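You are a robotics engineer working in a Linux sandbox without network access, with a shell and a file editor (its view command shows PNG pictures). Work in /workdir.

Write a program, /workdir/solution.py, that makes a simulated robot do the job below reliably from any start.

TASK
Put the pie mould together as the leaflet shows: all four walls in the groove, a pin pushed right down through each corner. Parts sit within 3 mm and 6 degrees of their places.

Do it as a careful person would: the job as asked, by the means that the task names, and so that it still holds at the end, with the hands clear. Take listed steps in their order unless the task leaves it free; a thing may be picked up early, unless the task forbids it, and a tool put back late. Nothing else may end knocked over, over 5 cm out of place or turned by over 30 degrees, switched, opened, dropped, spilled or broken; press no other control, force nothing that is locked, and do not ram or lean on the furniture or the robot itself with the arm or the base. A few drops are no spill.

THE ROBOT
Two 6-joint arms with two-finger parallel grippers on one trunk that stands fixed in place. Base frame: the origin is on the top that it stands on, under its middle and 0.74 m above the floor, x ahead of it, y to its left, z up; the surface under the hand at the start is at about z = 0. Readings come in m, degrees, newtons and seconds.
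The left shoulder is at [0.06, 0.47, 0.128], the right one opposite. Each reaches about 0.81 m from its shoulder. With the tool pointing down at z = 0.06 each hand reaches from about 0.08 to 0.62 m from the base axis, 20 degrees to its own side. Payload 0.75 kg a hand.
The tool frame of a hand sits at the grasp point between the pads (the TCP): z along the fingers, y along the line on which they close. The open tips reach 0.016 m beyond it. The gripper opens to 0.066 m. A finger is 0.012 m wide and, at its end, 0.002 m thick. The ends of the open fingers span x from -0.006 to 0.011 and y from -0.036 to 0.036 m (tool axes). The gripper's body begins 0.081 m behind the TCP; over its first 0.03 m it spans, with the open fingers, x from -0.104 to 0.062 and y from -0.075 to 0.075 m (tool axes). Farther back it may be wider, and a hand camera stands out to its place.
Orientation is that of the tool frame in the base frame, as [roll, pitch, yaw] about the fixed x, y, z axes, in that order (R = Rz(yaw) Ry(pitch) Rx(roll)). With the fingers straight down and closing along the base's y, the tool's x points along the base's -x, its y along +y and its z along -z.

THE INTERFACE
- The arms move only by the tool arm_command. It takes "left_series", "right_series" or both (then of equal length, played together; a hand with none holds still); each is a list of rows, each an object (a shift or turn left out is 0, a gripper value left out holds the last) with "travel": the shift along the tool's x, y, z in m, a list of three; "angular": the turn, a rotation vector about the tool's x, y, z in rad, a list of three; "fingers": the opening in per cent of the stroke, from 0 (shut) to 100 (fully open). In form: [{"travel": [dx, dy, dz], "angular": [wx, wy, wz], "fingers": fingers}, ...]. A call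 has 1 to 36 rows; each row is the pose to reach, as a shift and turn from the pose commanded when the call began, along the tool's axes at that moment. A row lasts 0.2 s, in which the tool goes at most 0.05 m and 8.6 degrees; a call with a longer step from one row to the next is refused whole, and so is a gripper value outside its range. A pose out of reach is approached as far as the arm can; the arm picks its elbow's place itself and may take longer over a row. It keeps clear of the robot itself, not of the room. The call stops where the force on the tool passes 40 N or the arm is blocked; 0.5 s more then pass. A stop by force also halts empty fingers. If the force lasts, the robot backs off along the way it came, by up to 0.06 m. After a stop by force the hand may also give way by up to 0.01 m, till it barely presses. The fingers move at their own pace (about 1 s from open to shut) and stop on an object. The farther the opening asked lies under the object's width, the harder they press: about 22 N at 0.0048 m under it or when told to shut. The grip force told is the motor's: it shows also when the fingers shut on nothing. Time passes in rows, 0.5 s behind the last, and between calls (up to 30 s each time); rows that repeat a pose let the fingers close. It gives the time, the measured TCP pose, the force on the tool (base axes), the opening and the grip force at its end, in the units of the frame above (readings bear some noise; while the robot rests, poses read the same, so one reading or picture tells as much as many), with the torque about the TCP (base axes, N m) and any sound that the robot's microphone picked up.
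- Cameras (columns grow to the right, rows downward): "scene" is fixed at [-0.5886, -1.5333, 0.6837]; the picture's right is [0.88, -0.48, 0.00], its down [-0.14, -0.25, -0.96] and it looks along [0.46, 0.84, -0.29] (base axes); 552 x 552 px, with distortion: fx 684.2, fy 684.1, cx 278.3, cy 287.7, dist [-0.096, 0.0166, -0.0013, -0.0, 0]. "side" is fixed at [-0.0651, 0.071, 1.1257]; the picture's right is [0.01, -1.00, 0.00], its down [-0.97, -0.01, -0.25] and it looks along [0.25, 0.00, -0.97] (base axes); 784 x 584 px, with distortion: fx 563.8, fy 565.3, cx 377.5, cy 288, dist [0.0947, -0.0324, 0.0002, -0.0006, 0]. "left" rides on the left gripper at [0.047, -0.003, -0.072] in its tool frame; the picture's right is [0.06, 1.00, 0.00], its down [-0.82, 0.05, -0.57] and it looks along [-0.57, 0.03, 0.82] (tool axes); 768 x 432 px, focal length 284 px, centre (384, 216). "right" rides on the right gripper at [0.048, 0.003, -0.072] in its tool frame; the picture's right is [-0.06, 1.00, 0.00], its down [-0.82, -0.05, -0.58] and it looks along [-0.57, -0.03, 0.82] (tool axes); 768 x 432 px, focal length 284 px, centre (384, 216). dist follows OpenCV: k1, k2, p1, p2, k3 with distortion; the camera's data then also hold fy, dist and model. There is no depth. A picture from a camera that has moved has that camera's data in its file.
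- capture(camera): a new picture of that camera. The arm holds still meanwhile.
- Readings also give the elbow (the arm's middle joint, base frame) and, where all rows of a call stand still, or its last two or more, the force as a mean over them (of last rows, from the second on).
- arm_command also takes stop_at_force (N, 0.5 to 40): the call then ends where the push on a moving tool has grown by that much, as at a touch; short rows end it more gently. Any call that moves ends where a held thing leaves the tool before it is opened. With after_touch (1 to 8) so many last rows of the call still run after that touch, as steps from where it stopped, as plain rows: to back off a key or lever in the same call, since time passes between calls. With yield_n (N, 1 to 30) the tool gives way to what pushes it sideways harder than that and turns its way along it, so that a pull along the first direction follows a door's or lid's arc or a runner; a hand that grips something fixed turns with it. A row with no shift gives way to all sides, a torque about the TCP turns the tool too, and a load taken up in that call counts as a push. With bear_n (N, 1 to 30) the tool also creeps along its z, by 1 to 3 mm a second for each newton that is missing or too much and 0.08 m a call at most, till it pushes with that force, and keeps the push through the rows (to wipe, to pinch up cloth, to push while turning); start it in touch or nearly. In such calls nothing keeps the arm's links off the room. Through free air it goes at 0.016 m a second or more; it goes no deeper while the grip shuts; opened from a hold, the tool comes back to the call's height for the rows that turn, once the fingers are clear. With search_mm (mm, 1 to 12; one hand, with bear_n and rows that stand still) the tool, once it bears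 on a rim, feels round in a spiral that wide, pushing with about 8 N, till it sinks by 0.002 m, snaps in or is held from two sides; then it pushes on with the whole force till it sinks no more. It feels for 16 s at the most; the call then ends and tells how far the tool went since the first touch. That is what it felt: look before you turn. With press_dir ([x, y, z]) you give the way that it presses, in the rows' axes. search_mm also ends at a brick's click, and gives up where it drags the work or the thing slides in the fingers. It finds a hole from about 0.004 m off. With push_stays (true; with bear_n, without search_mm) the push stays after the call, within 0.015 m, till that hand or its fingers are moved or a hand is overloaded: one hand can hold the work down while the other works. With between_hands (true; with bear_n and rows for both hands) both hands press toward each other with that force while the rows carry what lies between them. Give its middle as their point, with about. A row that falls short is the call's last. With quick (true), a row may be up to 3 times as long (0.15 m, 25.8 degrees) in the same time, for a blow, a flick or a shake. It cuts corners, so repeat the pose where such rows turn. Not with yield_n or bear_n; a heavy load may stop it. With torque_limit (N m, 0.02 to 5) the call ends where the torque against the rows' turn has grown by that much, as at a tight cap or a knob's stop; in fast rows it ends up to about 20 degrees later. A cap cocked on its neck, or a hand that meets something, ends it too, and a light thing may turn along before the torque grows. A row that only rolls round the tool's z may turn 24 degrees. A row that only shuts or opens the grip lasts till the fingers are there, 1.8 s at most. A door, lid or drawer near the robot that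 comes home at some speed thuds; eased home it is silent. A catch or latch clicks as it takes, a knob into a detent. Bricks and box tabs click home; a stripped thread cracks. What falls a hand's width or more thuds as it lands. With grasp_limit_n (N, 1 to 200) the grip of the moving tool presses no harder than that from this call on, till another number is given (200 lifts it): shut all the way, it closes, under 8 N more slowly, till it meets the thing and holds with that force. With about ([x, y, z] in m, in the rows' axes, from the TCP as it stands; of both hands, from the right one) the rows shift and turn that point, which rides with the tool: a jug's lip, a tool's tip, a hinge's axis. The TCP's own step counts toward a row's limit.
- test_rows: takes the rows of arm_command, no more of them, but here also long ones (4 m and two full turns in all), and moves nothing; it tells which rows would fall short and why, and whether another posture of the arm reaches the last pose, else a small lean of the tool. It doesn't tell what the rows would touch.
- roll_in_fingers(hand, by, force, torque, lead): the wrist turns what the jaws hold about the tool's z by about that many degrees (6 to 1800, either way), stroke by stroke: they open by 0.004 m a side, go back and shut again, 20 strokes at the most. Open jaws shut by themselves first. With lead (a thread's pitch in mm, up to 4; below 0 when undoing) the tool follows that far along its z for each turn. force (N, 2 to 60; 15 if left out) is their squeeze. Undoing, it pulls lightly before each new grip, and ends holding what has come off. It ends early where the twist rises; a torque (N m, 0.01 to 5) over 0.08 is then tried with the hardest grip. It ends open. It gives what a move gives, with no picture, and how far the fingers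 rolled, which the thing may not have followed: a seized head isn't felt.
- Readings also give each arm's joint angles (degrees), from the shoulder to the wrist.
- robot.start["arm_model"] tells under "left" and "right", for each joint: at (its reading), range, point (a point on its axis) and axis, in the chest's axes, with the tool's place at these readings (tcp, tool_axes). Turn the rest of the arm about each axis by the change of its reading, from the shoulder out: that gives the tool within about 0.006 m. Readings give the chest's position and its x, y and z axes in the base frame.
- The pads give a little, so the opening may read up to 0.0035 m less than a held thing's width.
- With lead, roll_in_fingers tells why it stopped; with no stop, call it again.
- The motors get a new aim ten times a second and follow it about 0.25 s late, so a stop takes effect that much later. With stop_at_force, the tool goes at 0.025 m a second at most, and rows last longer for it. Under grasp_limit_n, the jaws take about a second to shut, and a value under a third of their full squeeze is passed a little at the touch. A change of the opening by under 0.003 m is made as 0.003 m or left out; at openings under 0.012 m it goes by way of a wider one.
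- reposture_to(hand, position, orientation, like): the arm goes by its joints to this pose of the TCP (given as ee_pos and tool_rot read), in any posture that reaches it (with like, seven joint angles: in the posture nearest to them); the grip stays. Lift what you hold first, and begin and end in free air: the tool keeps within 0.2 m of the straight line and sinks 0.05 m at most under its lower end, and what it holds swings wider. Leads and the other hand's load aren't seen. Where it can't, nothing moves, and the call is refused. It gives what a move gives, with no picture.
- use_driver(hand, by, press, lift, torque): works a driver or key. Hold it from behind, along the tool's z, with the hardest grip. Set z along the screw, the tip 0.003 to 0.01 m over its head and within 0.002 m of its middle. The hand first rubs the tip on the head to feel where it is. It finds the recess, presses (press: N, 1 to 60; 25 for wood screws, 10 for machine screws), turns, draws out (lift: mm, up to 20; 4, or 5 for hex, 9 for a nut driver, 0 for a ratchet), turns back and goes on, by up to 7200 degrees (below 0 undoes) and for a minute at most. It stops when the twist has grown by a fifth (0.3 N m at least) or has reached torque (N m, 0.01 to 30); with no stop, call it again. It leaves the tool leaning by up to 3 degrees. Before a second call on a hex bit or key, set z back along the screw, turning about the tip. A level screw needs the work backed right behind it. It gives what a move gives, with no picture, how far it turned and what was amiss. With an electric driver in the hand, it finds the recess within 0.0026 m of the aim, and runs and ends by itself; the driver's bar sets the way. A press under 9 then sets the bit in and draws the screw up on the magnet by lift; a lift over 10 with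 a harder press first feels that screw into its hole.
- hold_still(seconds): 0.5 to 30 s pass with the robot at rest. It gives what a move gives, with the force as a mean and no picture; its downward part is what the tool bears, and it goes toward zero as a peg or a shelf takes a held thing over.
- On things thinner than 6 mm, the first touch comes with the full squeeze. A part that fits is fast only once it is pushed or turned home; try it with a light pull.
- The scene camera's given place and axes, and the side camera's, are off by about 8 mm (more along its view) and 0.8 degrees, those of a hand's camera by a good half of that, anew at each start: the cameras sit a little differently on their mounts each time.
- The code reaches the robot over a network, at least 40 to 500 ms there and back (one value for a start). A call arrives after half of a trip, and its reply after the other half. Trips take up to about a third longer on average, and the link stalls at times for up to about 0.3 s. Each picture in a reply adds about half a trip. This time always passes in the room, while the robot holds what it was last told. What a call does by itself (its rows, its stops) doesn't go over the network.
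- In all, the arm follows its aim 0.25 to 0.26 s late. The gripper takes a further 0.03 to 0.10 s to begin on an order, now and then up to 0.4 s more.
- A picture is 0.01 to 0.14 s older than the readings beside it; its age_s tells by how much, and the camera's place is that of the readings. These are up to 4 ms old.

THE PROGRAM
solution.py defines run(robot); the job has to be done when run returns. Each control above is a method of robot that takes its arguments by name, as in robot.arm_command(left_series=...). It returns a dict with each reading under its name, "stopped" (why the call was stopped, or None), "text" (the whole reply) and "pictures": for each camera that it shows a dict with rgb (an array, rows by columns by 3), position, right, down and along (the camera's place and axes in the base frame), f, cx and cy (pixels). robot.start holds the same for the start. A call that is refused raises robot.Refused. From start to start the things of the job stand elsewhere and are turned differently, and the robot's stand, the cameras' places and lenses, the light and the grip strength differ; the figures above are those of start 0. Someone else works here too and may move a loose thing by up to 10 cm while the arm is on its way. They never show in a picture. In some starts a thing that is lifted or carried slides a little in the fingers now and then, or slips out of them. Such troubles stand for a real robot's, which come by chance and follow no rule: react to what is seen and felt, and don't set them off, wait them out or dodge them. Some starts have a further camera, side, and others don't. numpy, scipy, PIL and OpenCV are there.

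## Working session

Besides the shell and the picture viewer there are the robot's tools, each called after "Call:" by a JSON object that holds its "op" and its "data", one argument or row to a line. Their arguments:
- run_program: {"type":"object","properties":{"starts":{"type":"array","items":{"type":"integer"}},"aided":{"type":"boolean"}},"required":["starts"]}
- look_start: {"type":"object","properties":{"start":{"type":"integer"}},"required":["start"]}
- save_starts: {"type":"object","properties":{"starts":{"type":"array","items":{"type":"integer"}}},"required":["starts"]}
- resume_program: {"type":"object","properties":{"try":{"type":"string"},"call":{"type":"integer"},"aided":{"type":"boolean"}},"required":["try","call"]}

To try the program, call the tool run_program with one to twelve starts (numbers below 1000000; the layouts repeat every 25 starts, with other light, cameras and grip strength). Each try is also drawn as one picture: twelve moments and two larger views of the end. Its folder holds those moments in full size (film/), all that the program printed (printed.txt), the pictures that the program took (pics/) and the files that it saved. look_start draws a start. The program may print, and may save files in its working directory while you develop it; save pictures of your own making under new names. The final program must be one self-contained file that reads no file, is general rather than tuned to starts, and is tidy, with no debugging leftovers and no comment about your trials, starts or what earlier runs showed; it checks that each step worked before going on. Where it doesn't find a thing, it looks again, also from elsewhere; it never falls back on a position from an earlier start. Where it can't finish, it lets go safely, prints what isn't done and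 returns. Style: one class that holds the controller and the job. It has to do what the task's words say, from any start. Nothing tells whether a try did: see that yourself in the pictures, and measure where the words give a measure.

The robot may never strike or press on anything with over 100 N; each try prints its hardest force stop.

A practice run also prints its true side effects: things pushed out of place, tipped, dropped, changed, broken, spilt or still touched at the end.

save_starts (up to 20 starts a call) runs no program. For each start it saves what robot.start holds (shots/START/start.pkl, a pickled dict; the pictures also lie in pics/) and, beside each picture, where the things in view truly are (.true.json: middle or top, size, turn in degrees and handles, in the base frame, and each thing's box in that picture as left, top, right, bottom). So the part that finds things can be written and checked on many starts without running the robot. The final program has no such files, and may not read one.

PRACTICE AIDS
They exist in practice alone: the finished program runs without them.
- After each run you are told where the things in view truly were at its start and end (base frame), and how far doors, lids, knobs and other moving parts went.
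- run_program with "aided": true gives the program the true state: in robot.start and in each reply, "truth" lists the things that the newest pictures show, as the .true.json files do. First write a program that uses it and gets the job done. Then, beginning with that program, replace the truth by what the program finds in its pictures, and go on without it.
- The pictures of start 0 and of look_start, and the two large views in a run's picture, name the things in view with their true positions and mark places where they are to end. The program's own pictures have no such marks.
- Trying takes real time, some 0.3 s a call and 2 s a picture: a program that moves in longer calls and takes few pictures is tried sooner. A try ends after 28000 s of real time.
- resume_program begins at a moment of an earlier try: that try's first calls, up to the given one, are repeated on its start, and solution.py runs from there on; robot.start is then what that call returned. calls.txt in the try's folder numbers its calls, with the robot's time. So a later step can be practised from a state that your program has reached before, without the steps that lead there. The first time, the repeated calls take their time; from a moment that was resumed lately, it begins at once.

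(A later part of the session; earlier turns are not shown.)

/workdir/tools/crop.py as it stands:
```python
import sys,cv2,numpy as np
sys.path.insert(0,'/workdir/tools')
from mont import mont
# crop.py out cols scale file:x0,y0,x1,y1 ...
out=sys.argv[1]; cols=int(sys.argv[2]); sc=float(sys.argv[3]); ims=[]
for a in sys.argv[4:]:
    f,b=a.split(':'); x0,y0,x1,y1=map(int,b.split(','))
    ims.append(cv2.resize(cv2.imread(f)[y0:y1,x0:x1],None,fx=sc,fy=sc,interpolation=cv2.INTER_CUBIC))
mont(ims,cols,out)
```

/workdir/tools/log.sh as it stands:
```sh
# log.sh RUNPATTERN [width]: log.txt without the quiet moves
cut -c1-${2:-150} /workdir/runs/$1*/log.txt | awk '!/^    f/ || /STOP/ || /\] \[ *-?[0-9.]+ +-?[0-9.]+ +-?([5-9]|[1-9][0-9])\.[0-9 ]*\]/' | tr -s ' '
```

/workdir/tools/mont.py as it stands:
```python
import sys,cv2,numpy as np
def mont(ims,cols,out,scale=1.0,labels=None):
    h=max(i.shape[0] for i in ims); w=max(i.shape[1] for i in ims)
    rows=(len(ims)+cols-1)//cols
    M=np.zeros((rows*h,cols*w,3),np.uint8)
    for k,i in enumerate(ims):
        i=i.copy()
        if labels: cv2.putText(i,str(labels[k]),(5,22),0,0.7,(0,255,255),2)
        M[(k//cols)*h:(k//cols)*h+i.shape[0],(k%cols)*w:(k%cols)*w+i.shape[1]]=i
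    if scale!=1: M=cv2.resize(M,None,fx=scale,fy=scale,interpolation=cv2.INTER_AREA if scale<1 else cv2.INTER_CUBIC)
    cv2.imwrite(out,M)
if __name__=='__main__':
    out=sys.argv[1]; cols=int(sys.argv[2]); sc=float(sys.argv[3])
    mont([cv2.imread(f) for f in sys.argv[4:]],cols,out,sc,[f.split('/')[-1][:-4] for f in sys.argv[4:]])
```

Call:
{"op": "run_program", "data": {
  "starts": [0,28,35],
  "aided": true
}}

```text
start 0: the program ran to its end; ended at 706 s after 369 calls; force stops 0; side effects: none; picture: runs/020_start0/film.png
truly, at the start (base frame, m): mould base middle [0.159, 0.019, 0.007], turned 88.0 degrees; short mould wall middle [0.26, -0.29, 0.052], turned -61.0 degrees; long mould wall middle [0.132, 0.275, 0.052], turned -81.0 degrees; short mould wall middle [0.312, -0.261, 0.052], turned -61.0 degrees; long mould wall middle [0.191, 0.285, 0.052], turned -81.0 degrees; corner pin middle [0.042, -0.1, 0.058], turned -95.0 degrees; corner pin middle [0.035, -0.145, 0.058], turned -95.0 degrees; corner pin middle [0.031, -0.19, 0.058], turned -95.0 degrees; corner pin middle [0.027, -0.237, 0.058], turned -95.0 degrees; narrow rack middle [0.286, -0.276, 0.015], turned -61.0 degrees; wide rack middle [0.161, 0.28, 0.015], turned -81.0 degrees; leaflet middle [0.491, -0.119, 0.133], turned -94.0 degrees
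truly, at the end (base frame, m): mould base middle [0.167, -0.062, 0.007], turned 96.0 degrees; short mould wall middle [0.158, 0.03, 0.044], turned -173.0 degrees; long mould wall middle [0.13, -0.067, 0.044], turned -84.0 degrees; short mould wall middle [0.177, -0.153, 0.044], turned -173.0 degrees; long mould wall middle [0.204, -0.057, 0.044], turned -84.0 degrees; corner pin middle [0.141, -0.158, 0.058], turned -84.0 degrees; corner pin middle [0.194, 0.035, 0.058], turned -84.0 degrees; corner pin middle [0.214, -0.149, 0.058], turned -83.0 degrees; corner pin middle [0.121, 0.024, 0.058], turned -84.0 degrees; narrow rack middle [0.286, -0.276, 0.015], turned -61.0 degrees; wide rack middle [0.16, 0.28, 0.015], turned -81.0 degrees
Setback: the fingers missed the lip of the base.
Setback: the base is not where it was.
The mould is together.

start 28: the program ran to its end; ended at 850 s after 370 calls; force stops 0; side effects: none; picture: runs/020_start28/film.png
truly, at the start (base frame, m): mould base middle [0.195, 0.041, 0.007], turned -21.0 degrees; short mould wall middle [0.148, 0.237, 0.052], turned 73.0 degrees; long mould wall middle [0.067, -0.19, 0.052], turned 103.0 degrees; short mould wall middle [0.091, 0.255, 0.052], turned 73.0 degrees; long mould wall middle [0.009, -0.203, 0.052], turned 103.0 degrees; corner pin middle [0.263, 0.25, 0.058], turned 79.0 degrees; corner pin middle [0.274, 0.294, 0.058], turned 79.0 degrees; corner pin middle [0.283, 0.338, 0.058], turned 79.0 degrees; corner pin middle [0.292, 0.385, 0.058], turned 79.0 degrees; pin block middle [0.278, 0.318, 0.018], turned 79.0 degrees; narrow rack middle [0.12, 0.246, 0.015], turned 73.0 degrees; wide rack middle [0.038, -0.196, 0.015], turned 103.0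 degrees
truly, at the end (base frame, m): mould base middle [0.155, 0.056, 0.007], turned -70.0 degrees; short mould wall middle [0.187, -0.03, 0.044], turned 21.0 degrees; long mould wall middle [0.19, 0.069, 0.044], turned 110.0 degrees; short mould wall middle [0.123, 0.142, 0.044], turned 20.0 degrees; long mould wall middle [0.12, 0.043, 0.044], turned 110.0 degrees; corner pin middle [0.089, 0.128, 0.058], turned 111.0 degrees; corner pin middle [0.222, -0.018, 0.058], turned 111.0 degrees; corner pin middle [0.158, 0.154, 0.058], turned 110.0 degrees; corner pin middle [0.152, -0.044, 0.058], turned 110.0 degrees; pin block middle [0.275, 0.319, 0.018], turned 79.0 degrees; narrow rack middle [0.12, 0.246, 0.015], turned 73.0 degrees
The mould is together.

start 35: the program ran to its end; ended at 552 s after 304 calls; force stops 0; side effects: none; picture: runs/020_start35/film.png
truly, at the start (base frame, m): mould base middle [0.209, 0.012, 0.007], turned -86.0 degrees; short mould wall middle [0.167, -0.207, 0.052], turned -115.0 degrees; long mould wall middle [0.003, 0.22, 0.052], turned -111.0 degrees; short mould wall middle [0.221, -0.232, 0.052], turned -115.0 degrees; long mould wall middle [0.059, 0.198, 0.052], turned -111.0 degrees; corner pin middle [0.049, -0.097, 0.058], turned -84.0 degrees; corner pin middle [0.052, -0.142, 0.058], turned -84.0 degrees; corner pin middle [0.056, -0.187, 0.058], turned -84.0 degrees; corner pin middle [0.062, -0.235, 0.058], turned -84.0 degrees; leaflet middle [0.443, -0.001, 0.133], turned -107.0 degrees; narrow rack middle [0.194, -0.219, 0.015], turned -115.0 degrees; pin block middle [0.056, -0.166, 0.018], turned -84.0 degrees; wide rack middle [0.031, 0.209, 0.015], turned -111.0 degrees
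truly, at the end (base frame, m): mould base middle [0.162, -0.027, 0.007], turned -76.0 degrees; short mould wall middle [0.14, 0.063, 0.044], turned -166.0 degrees; long mould wall middle [0.126, -0.036, 0.044], turned -76.0 degrees; short mould wall middle [0.185, -0.115, 0.044], turned -165.0 degrees; long mould wall middle [0.198, -0.017, 0.044], turned -76.0 degrees; corner pin middle [0.149, -0.124, 0.058], turned -76.0 degrees; corner pin middle [0.176, 0.073, 0.058], turned -76.0 degrees; corner pin middle [0.22, -0.105, 0.058], turned -74.0 degrees; corner pin middle [0.104, 0.054, 0.058], turned -75.0 degrees; narrow rack middle [0.194, -0.219, 0.015], turned -115.0 degrees
The mould is together.
```

```bash
cd /workdir; sh tools/log.sh 020_start0 140 | awk '/>> fetch/{exit} {print}' | cut -c1-170; for r in 0 28 35; do echo == $r; grep -E '^>> (stra|put|slide)|^!!|STOP' runs/020_start$r/log.txt | tr '\n' ';'; echo; grep BAD runs/020_start$r/log.txt | awk '{printf "%s %s%s m%s n%s; ", $1,$3,$4,$(NF>0?(($6=="m")?7:6):0),$(($6=="m")?9:8)}'; echo; done
```

```text
 o1 l left fingers m 0.72 n 118 |x| 1.6 d [-9.6 0.8 6.8 0.1 -0.2 0.1] 
 o2 r right fingers m 0.80 n 118 |x| 1.3 d [ 6.6 0.4 -8.2 -0.3 -0. -0.1] 
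>> find
 search s base merit 1.52 m 0.66 n 192 at [152. 16.] 88
 search s wide rack merit 1.61 m 0.67 n 271 at [155. 277.] 99
 search s pin block merit 1.46 m 0.46 n 188 at [ 28. -175.] 85
 search s narrow rack merit 1.55 m 0.58 n 156 at [ 281. -281.] 119
 o3 s wide rack m 0.67 n 271 |x| 0.7 d [ 0.5 -0.7 -3.1 -0.2 -0.3 -0. ] 
 o3 s narrow rack m 0.58 n 156 |x| 0.4 d [-5.6 6. 0.7 0.1 0. 0.2] 
 o3 s base m 0.66 n 192 |x| 0.5 d [-4.4 2.8 1.4 0. 0.1 0.1] 
 o3 s pin block m 0.41 n 190 |x| 0.6 d [-3.3 2.3 -0.7 -0.1 0. 0. ] 
 search s leaflet merit 1.22 m 0.54 n 119 at [ 466. -123.] -94
 o4 l base m 0.67 n 154 |x| 1.3 d [ 3.7 -28.7 1.5 -2.3 -0.1 0.2] 
 o4 l wide rack m 0.67 n 437 |x| 1.9 d [-2.3 0.4 -0.9 -0.6 0.2 0. ] 
 o4 l pin block m 0.34 n 167 |x| 0.8 d [ 0.4 0.4 -0.7 0. -0.1 -0.1] BAD
 o4 l narrow rack m 0.44 n 101 |x| 1.3 d [ 0.8 0.2 -1.8 -0. -0.2 -0. ] BAD
 search l leaflet merit 1.25 m 0.79 n 43 at [ 464. -117.] -94
 o5 r base m 0.62 n 162 |x| 1.4 d [ 9.2 27.6 15.8 2.2 -1.7 1.5] 
 o5 r wide rack m 0.50 n 143 |x| 0.9 d [ 0.3 0.4 0.3 0.5 -0.2 0.1] 
 o5 r pin block m 0.33 n 113 |x| 1.2 d [ 0.8 0.3 0.5 -0.2 0.1 -0.1] BAD
 o5 r narrow rack m 0.58 n 240 |x| 2.8 d [ 4.2 -1.2 -2.9 -0.2 -0.1 0. ] 
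 search r leaflet merit 1.08 m 0.62 n 106 at [ 468. -122.] -93
>> slide_base right
 search r base merit 1.07 m 0.70 n 189 at [166. 17.] 88
 o6 r base m 0.71 n 189 |x| 2.2 d [ 3.8 -12.5 3.7 0.4 -0.4 -0.2] 
 o7 r base m 0.08 n 128 |x| 2.2 d [-0.1 3.3 -0.9 0.3 -0. -0.3] BAD
 o8 r base m 0.07 n 113 |x| 1.6 d [-0.1 2.9 -0.9 0.2 -0. -0.3] BAD
 trim True [-0. -0. -1.2 -0.2 0.4 -0.2]
 grip r (0,) 0.0 [0.5 1.2 0.9]
!! SETBACK the fingers missed the lip of the base
truth [('mould', [0.218, -0.036, 0.007], 87.0, 0), ('short', [0.26, -0.29, 0.052], -61.0, 0), ('long ', [0.132, 0.275, 0.052], -81.0, 0), (
 grip r (0.02,) 0.02 [ 0. 2.8 -0.4]
>> slide_base right
 search r base merit 0.86 m 0.50 n 126 at [216. 60.] 88
 o9 r base m 0.08 n 171 |x| 2.1 d [-0.3 7.3 -0.9 0.8 -0.1 -0.3] BAD
!! SETBACK the base is not where it was
truth [('mould', [0.218, -0.036, 0.007], 87.0, 0), ('short', [0.26, -0.29, 0.052], -61.0, 0), ('long ', [0.132, 0.275, 0.052], -81.0, 0), (
>> find
 o10 s wide rack m 0.66 n 272 |x| 0.4 d [ 0.1 -0.1 -0.4 -0. 0. -0. ] 
 o10 s pin block m 0.41 n 190 |x| 0.5 d [-0. -0. -0.4 -0.1 -0. 0. ] BAD
 o10 s narrow rack m 0.58 n 157 |x| 0.2 d [-0. 0.1 -0. 0. -0. 0. ] 
 search s base merit 1.49 m 0.68 n 189 at [212. -37.] 88
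 o10 s base m 0.68 n 189 |x| 0.2 d [-0. 0. 0.2 0. 0. -0. ] 
>> slide_base right
 search r base merit 1.07 m 0.70 n 158 at [213. -37.] 88
 o11 r base m 0.69 n 159 |x| 0.4 d [ 0.2 -0.5 0.2 -0.3 0. -0.3] 
 o12 r base m 0.71 n 115 |x| 1.6 d [ 0.8 -0.7 -0.2 0.8 0.1 -0.1] 
 o13 r base m 0.71 n 100 |x| 1.4 d [ 0.3 0.1 -0.6 0.5 -0. 0.1] 
 trim True [-0.1 0. -1.1 0.1 -0.2 -0.2]
 grip r (0,) 0.0059 [-1.2 1. 6.4]
 grip r (0.011,) 0.0104 [2.5 2.9 1.1]
 search r base merit 1.06 m 0.69 n 163 at [162. -60.] 96
 o14 r base m 0.68 n 163 |x| 0.8 d [ 1.2 3.7 0.6 -0.1 -0.1 -0.6] 
== 0
>> slide_base right;!! SETBACK the fingers missed the lip of the base;>> slide_base right;!! SETBACK the base is not where it was;>> slide_base right;>> straighten short wall 1;>> straighten short wall 2;>> straighten short wall 1;>> straighten short wall 2;
o4 pinblock m0.34 n167; o4 narrowrack m0.44 n101; o5 pinblock m0.33 n113; o7 basem mn n|x|; o8 basem mn n|x|; o9 basem mn n|x|; o10 pinblock m0.41 n190; o72 pin1 m0.25 n55; o73 pin1 m0.25 n64; o74 pin1 m0.24 n45; o75 pin1 m0.24 n39; o76 pin1 m0.25 n33; o84 pin2 m0.22 n56; o94 pin3 m0.28 n71; o97 pin3 m0.23 n31; 
== 28
>> slide_base left;>> straighten short wall 1;>> straighten short wall 2;>> straighten short wall 1;>> straighten long wall 2;
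o4 pinblock m0.40 n297; o5 pinblock m0.41 n156; o5 narrowrack m0.39 n75; o44 shortwall m0.29 n80; 
== 35
>> slide_base left;>> straighten long wall 1;
o58 pin1 m0.26 n26; o77 pin3 m0.28 n63; o80 pin3 m0.27 n10; o90 pin4 m0.45 n8; 
```

```bash
cd /workdir; cat > tools/rel.py <<'E'
import sys,glob,re
f=glob.glob(f'/workdir/runs/{sys.argv[1]}*/log.txt')[0]; out=''
for l in open(f):
    l=re.sub(r' +',' ',l.strip())
    if l.startswith('>> fetch') and 'pin' in l and len(sys.argv)<3: break
    if l.startswith(('>> seat','>> stra','>> overs','!!')): out+='\n'+l[3:].replace(' wall','').replace("'",'')[:28]+': '
    elif l.startswith('REL'):
        v=[float(x) for x in l[l.index('[')+1:-1].split()]
        out+=f'{l[4]}{l[l.index("[")-2]}({v[0]:g},{v[1]:g},{v[2]:.0f},L{v[3]:g}) '
    elif l.startswith('TILTS'): out+='T '+' '.join(f'{n[0]}{t}' for n,c,t in eval(l[6:]))
print(out)
E
python tools/rel.py 020_start0; python tools/rel.py 020_start28
```

```text
SETBACK the fingers missed t: 
SETBACK the base is not wher: 
seat_wall right short 1: s1(-0.8,-1.9,38,L-0.9) s1(0.8,-2.4,34,L-0.7) s1(1.2,1.4,18,L0.1) s1(0.5,-0.2,0,L-0.4) T s0
seat_wall right short 2: s2(1.5,4,43,L1) s2(0.2,-0.2,35,L0.1) s2(-0.6,0.6,20,L-0) s2(-0.7,0.5,0,L0.4) T s0 s0
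oversee left [short 1, short: s1(0.6,0,0,L0) s2(-0.8,0,0,L-0) T s0 s0
seat_wall left long 1: l1(2.1,7.7,84,L-1) l1(0.1,9.5,54,L-0.3) l1(0,7.6,19,L0.5) l1(0,2.3,19,L0.2) l1(0.7,0.8,3,L0.3) T s8 l1 s6
oversee left [short 1, short: s1(1.1,-0,-0,L-7.2) s2(-1.3,0,0,L-2.8) l1(0.6,0,-0,L-0) T s8 l1 s6
straighten short 1: s1(1.2,-0,0,L-7.3) s1(1.3,-0.1,0,L-7.3) s1(1.5,-0.8,0,L-0.4) T s0 l0 s6
oversee left [short 1, short: s1(0.7,-0,0,L0) s2(-0.8,0,0,L-4.4) l1(0.4,0,0,L0) T s0 l0 s6
straighten short 2: s2(-0.9,-0,0,L-4.5) s2(-1,0,0,L-4.7) s2(-0.7,1.6,1,L-0.3) T s0 l0 s0
oversee left [short 1, short: s1(0.8,-0,0,L0) s2(-0.8,-0,0,L0.1) l1(0.4,0,0,L-0) T s0 l0 s0
seat_wall left long 2: l2(-4.2,13.4,83,L0.2) l2(0.6,8.6,56,L0) l2(-1.1,6.9,18,L-0.3) l2(-0.9,2.3,21,L-0.1) l2(-1.5,-0.1,-0,L0.2) T s6 l0 s4 l0
oversee right [short 1, shor: s1(0.8,0,0,L-3.5) s2(-0.6,-0,0,L-3.8) l1(0.2,0,0,L0.1) l2(-1,0,0,L0) T s6 l0 s4 l0
straighten short 1: s1(1,-0,-0,L-3.6) s1(1.1,-0,-0,L-3.6) s1(1.4,0.2,-0,L0.5) T s0 l0 s4 l0
oversee right [short 1, shor: s1(0.9,0,0,L0) s2(-0.8,-0,0,L-4.3) l1(0,-0,0,L0) l2(-0.4,0,-0,L0) T s0 l0 s4 l0
straighten short 2: s2(-0.8,-0,0,L-4.3) s2(-0.8,-0,0,L-4.3) s2(-1.8,0.7,0,L0.6) T s0 l0 s0 l0
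oversee right [short 1, shor: s1(0.7,-0,0,L0.1) s2(-1.6,0,0,L-0) l1(-0,-0,-0,L0) l2(-0.4,0,0,L0) T s0 l0 s0 l0

seat_wall left short 1: s1(3.1,1.6,50,L0.8) s1(-0.7,-1.5,34,L-0) s1(-0.2,-0,19,L0.1) s1(0.2,-0.4,2,L0.2) T s0
seat_wall left short 2: s2(-0.4,-2.5,45,L-0.3) s2(-0.3,0.7,36,L0.2) s2(0.4,1.4,20,L0.4) s2(-0.2,0.7,1,L-0.6) s2(-0.2,0.6,1,L-0.6) T s3 s0
oversee right [short 1, shor: s1(-0.8,-0,-0,L0.1) s2(0.9,-0,0,L-2.4) T s3 s0
seat_wall right long 1: l1(-1,9,88,L0.6) l1(-0.8,10.2,56,L0.1) l1(-1.1,9.7,17,L0.2) l1(0.8,0.8,18,L-0.3) l1(-0.3,-0.3,-1,L-0) T s6 s6 l2
oversee right [short 1, shor: s1(-1.2,0,0,L-4.9) s2(1.8,-0,0,L-5.8) l1(-0.2,0,-0,L0.1) T s6 s6 l2
straighten short 1: s1(-1.2,-0,0,L-5.1) s1(-1.1,-0.1,0,L-5.1) s1(0.4,-0.4,1,L-0.6) s1(0.4,-0.6,1,L0.2) T s6 s0 l0
oversee right [short 1, shor: s1(-0.2,0,0,L0.1) s2(1.1,0.1,-0,L-4) l1(-0.1,-0,0,L0) T s6 s0 l0
straighten short 2: s2(1.2,0.1,-0,L-3.9) s2(1.2,0.1,-0,L-3.9) s2(-0.5,0.7,1,L0) T s2 s0 l0
oversee right [short 1, shor: s1(-0.5,0,0,L0.2) s2(-0.2,-0,0,L2) l1(0.4,0,0,L-0) T s2 s0 l0
seat_wall right long 2: l2(1.9,5.7,86,L-1.3) l2(2.2,9.4,54,L0.1) l2(-0.2,10.8,21,L0.4) l2(1.6,-0.7,16,L-0.5) l2(1.6,0.2,1,L0.3) T s0 l9 s6 l0
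oversee left [short 1, short: s1(-0.5,0,0,L-5.4) s2(0.3,0,0,L-0) l1(0.3,0,0,L0) l2(0.7,0,-0,L-8.8) T s0 l9 s6 l0
straighten short 1: s1(-0.6,-0,0,L-5.5) s1(-0.6,-0,0,L-5.5) s1(-0.5,-0.5,0,L0.6) s1(-0.6,-0.2,0,L0.2) T s0 l9 s0 l0
oversee left [short 1, short: s1(-0.6,-0,-0,L-0) s2(0.6,0,0,L0) l1(0.1,0,0,L-0) l2(0.2,0,0,L-8.8) T s0 l9 s0 l0
straighten long 2: l2(0.3,0,-0,L-8.8) l2(0.3,0,-0,L-8.7) l2(0.7,-0.2,1,L-0) T s0 l0 s0 l0
oversee left [short 1, short: s1(-0.8,-0,0,L0) s2(1,0,0,L-0) l1(-0,0,0,L0) l2(0.4,0,-0,L-0) T s0 l0 s0 l0
```

```bash
cd /workdir/runs/020_start0; grep -B1 -A7 'oversee' log.txt | grep -E ' o[0-9]+ . short' | tr -s ' ' | sed -n '3,6p;9,10p'; n=$(grep -A7 'oversee' log.txt | grep -E ' o[0-9]+ . short' | awk '{print substr($1,2)}' | uniq | sed -n '2p;5p'); python ../../tools/crop.py /workdir/view/m.png 2 1.1 $(for i in $n; do printf "o%03d.jpg:400,0,1150,760 " $i; done)
```

```text
 o41 l short wall 1 m 0.55 n 87 |x| 2.1 d [ 0.5 -0. -0.1 -7.2 0. 0. ] 
 o41 l short wall 2 m 0.55 n 78 |x| 0.9 d [-0.5 0. 0. -2.7 -0. 0. ] 
 o45 l short wall 1 m 0.58 n 77 |x| 0.7 d [-0.8 -0. -0. 0. -0. 0. ] 
 o45 l short wall 2 m 0.52 n 78 |x| 1.4 d [ 0.5 0. 0.1 -4.5 0. -0. ] 
 o59 r short wall 1 m 0.39 n 57 |x| 1.0 d [ 0. 0. 0. -3.5 -0. 0. ] 
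 o59 r short wall 2 m 0.59 n 75 |x| 1.1 d [ 0.2 -0. 0.1 -3.8 0. 0. ] 
```

View /workdir/view/m.png

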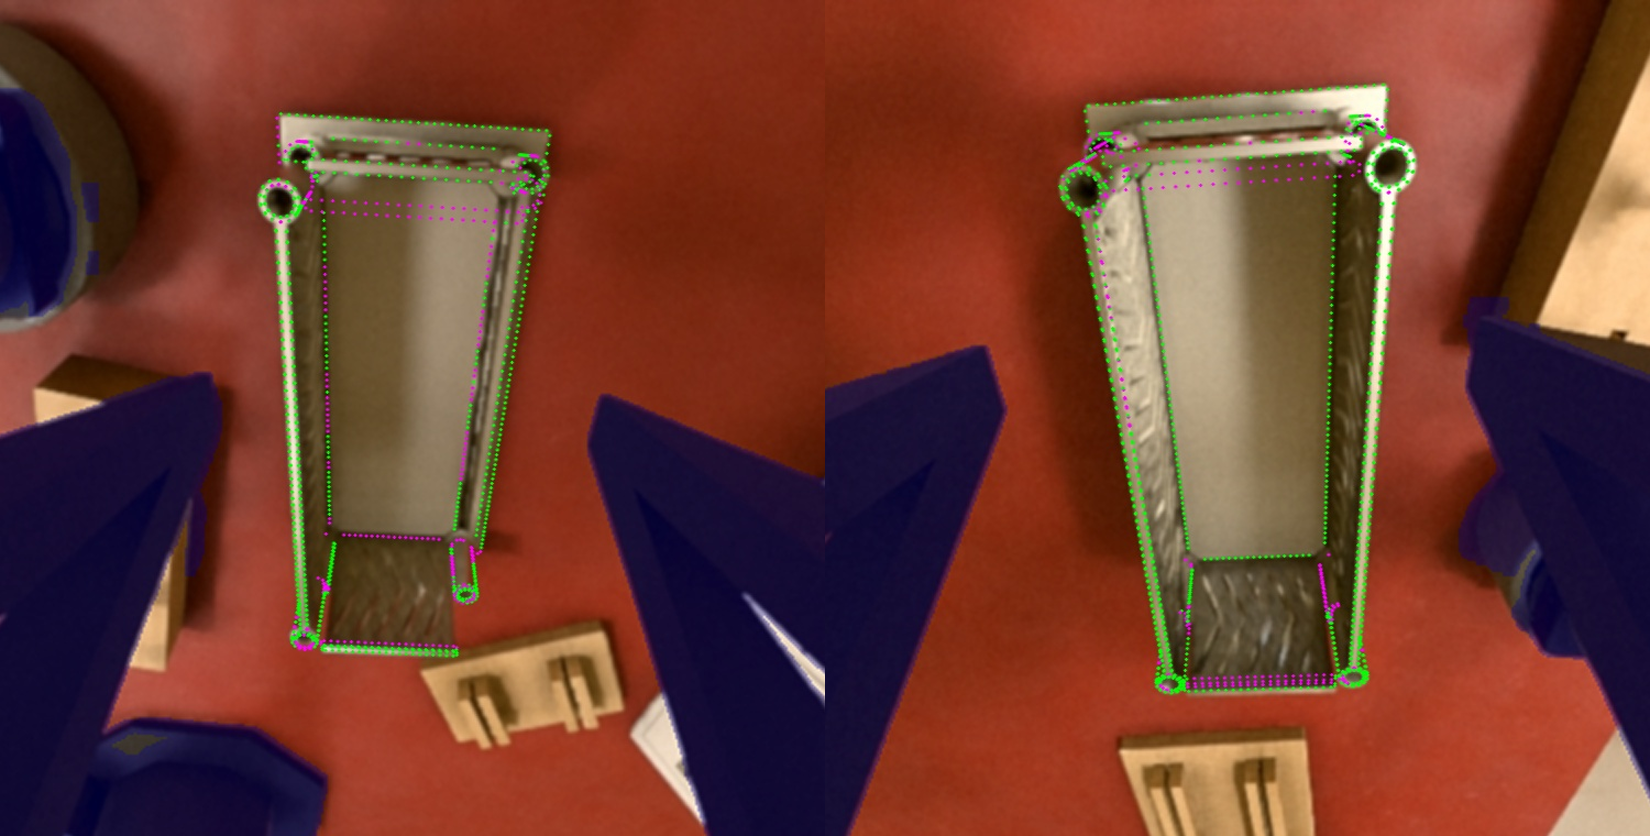

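```bash
cd /workdir; wc -l src/*; cat tools/build.py; cat solution.py; cat tools/xl5.py; cat tools/dv.py
```

```text
   57 src/a_geom.py
  158 src/b_shapes.py
  205 src/c_vision.py
   81 src/d_arm.py
  229 src/e_core.py
   92 src/f_plan.py
   90 src/g_find.py
  281 src/h_job.py
 1193 total
import glob,sys
def source(): return ''.join(open(f).read() for f in sorted(glob.glob('/workdir/src/[a-z]_*.py')))
if __name__=='__main__': open(sys.argv[1] if len(sys.argv)>1 else '/workdir/tools/built.py','w').write(source())
import sys; sys.path.insert(0,'/workdir/tools')
from xl5 import *
def run(robot):
    s=Dev(robot)
    try: s.run()
    except SystemExit as e: print('EXIT',e); s.truth('','scene')
    s.truth('')
from dv import *
from lay import things as lay_things
def put_stations(s,L,sig=.3):
    t=lay_things(L)
    for n,k in (('base','mould base'),('narrow rack',)*2,('wide rack',)*2,('pin block',)*2):
        if k in t: p=level(*t[k][0]['centre'][:2],0,t[k][0]['yaw']*DEG)
        else:
            w={'pin block':'corner pin','wide rack':'long mould wall','narrow rack':'short mould wall'}[k]
            q=np.array([x['centre'][:2] for x in t[w]]); p=level(*q.mean(0),0,t[w][0]['yaw']*DEG)
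        s.attach(n,None,p,STATION_ERROR*sig,n)
    for m,k in KINDS.items():
        for i,slot in enumerate(k.slots): s.attach(f'{m} {i}',k.store,slot,k.play,m)
    if 'leaflet' in t and 'leaflet' in SHAPES:
        x=t['leaflet'][0]; s.attach('leaflet',None,level(*x['centre'][:2],0,x['yaw']*DEG),STATION_ERROR*.1,'leaflet')
    s.hands={m:'left' if s.pose(k.store)[1,3]>0 else 'right' for m,k in KINDS.items()}
class Fake:
    def __init__(s,i): s.start=pickle.load(open(f'/workdir/shots/{i}/start.pkl','rb'))
class Dev(MouldJob):
    n=0; quiet=False
    def observe(s,view,name,group=(),least=.33,**k):
        before=s.between(view.camera,name); t=time.time()
        r=MouldJob.observe(s,view,name,group,least,**k)
        if not hasattr(view,'im'): s.n+=1; view.im=canvas(view); view.n=s.n
        members=[(s.things[m].model,s.between(name,m)) for m in (name,*group)]
        others=[(t_.model,s.between(view.camera,o)) for o,t_ in s.things.items() if t_.model and o!=name and o not in group]
        dots(view.im,view,r.pose,members,others); cv2.imwrite(f'o{view.n:03d}.jpg',view.im)
        s.log(f'  o{view.n} {view.camera[0]} {name} m {r.match:.2f} n {r.seen:.0f} |x| {norm(r.x):.1f} d',mm(six_of(inv(before)@r.pose)).round(1),'' if r.good else 'BAD')
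        return r
    def log(s,*a): print(*a,file=open('log.txt','a'))
    def follow(s,hand,path,*a,**k):
        r=MouldJob.follow(s,hand,path,*a,**k); A=s.arms[hand]; P=forward(hand,A.q); G=forward(hand,path[-1])
        s.log(f'    f {hand[0]} {len(path)} err',mm(np.r_[carry(P,Z*.08)-carry(G,Z*.08),turn_vector(P[:3,:3]@G[:3,:3].T)]).round(1),A.force,A.width,f'z {P[2,3]:.3f} e {A.q[2]/DEG:.0f}','' if r else 'STOP')
        return r
    def grip(s,hand,*a,**k):
        MouldJob.grip(s,hand,*a,**k); s.log('   grip',hand[0],a,s.arms[hand].width,s.arms[hand].force)
    def trim(s,h,goal,point,*a,**k):
        r=MouldJob.trim(s,h,goal,point,*a,**k); P=s.pose(h)
        s.log('   trim',r,mm(np.r_[carry(P,point)-carry(goal,point),turn_vector(P[:3,:3]@goal[:3,:3].T)]).round(1)); return r
    def inspect(s,hand,station,parts=(),*a,**k):
        r=MouldJob.inspect(s,hand,station,parts,*a,**k)
        for p in parts if station=='base' else ():
            s.log('REL',p,min((mm(s.offset(p,seat)).round(1) for seat in KINDS[s.things[p].model].seats),key=lambda e:norm(e[:2])))
        return r
    def search(s,view,station,*a,**k):
        r=MouldJob.search(s,view,station,*a,**k)
        s.log('  search',view.camera[0],station,r and f'merit {r.merit:.2f} m {r.match:.2f} n {r.seen:.0f} at {(r.place[:2,3]*1000).round()} {yaw_of(r.place)/DEG:.0f}'); return r
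    def back_off(s):
        s.log('!! SETBACK',sys.exc_info()[1]); s.truth(''); return MouldJob.back_off(s)
    def truth(s,name,c='side'):
        t=[(x['name'][:5],x['centre'],x['yaw'],x['tilt']) for x in s.robot.capture(camera=c).get('truth',[]) if name in x['name']] if 'truth' in s.robot.start else None; s.log('truth',name,t); return t
    def tilts(s):
        if 'truth' in s.robot.start:
            b=s.pose('base')[:2,3]
            s.log('TILTS',[(x['name'][:5],x['centre'],x['tilt']) for x in s.robot.capture(camera='side').get('truth',[]) if 'wall' in x['name'] and norm(x['centre'][:2]-b)<.12])
def _trace(n):
    f=getattr(MouldJob,n)
    def g(s,*a,**k):
        s.log('>>',n,*[x for x in a if isinstance(x,(str,list))]); r=f(s,*a,**k)
        if n in ('seat_wall','straighten','oversee'): s.tilts()
        return r
    setattr(Dev,n,g)
for _n in ('slide_base','fetch','seat_wall','seat_pin','straighten','put_back','oversee','find'): _trace(_n)
import sys,json,pickle,time,glob,os
sys.path.insert(0,'/workdir/tools')
from mont import mont
from build import source
_src=source(); open('built_used.py','w').write(_src); exec(compile(_src,os.path.abspath('built_used.py'),'exec'))
np.set_printoptions(precision=2,suppress=True,linewidth=200)
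def pic(f):
    j=json.load(open(f[:-4]+'.json')); j['rgb']=cv2.imread(f)[...,::-1]; return j
def canvas(view,sc=2):
    im=np.clip(view.image,0,255).astype('u1')[...,::-1].copy()
    im[view.blocked>0]=(im[view.blocked>0]*.7+(50,0,0)).astype('u1')
    return cv2.resize(im,None,fx=sc,fy=sc,interpolation=cv2.INTER_CUBIC)
def dots(im,view,pose,members,others,sc=2):
    s=samples_of(view,pose,members,others); o,c=find_edges(view,s,1.5)
    for u,oo,cc,v in zip(s.uv,o,c,in_sight(view,s.uv)):
        if v:
            u=(u+.5)*sc-.5
            cv2.circle(im,(int(u[0]*8),int(u[1]*8)),7,(0,255,0) if cc>.25 and abs(oo)<1 else (255,0,255),-1,cv2.LINE_AA,3)
    return im
def mm(six): return np.r_[six[:3]*1000,six[3:]/DEG].round(2)
def rpose(r,h): return frame(r[h+'_ee_pos'],Rotation.from_euler('xyz',r[h+'_tool_rot'],degrees=True).as_matrix())
```

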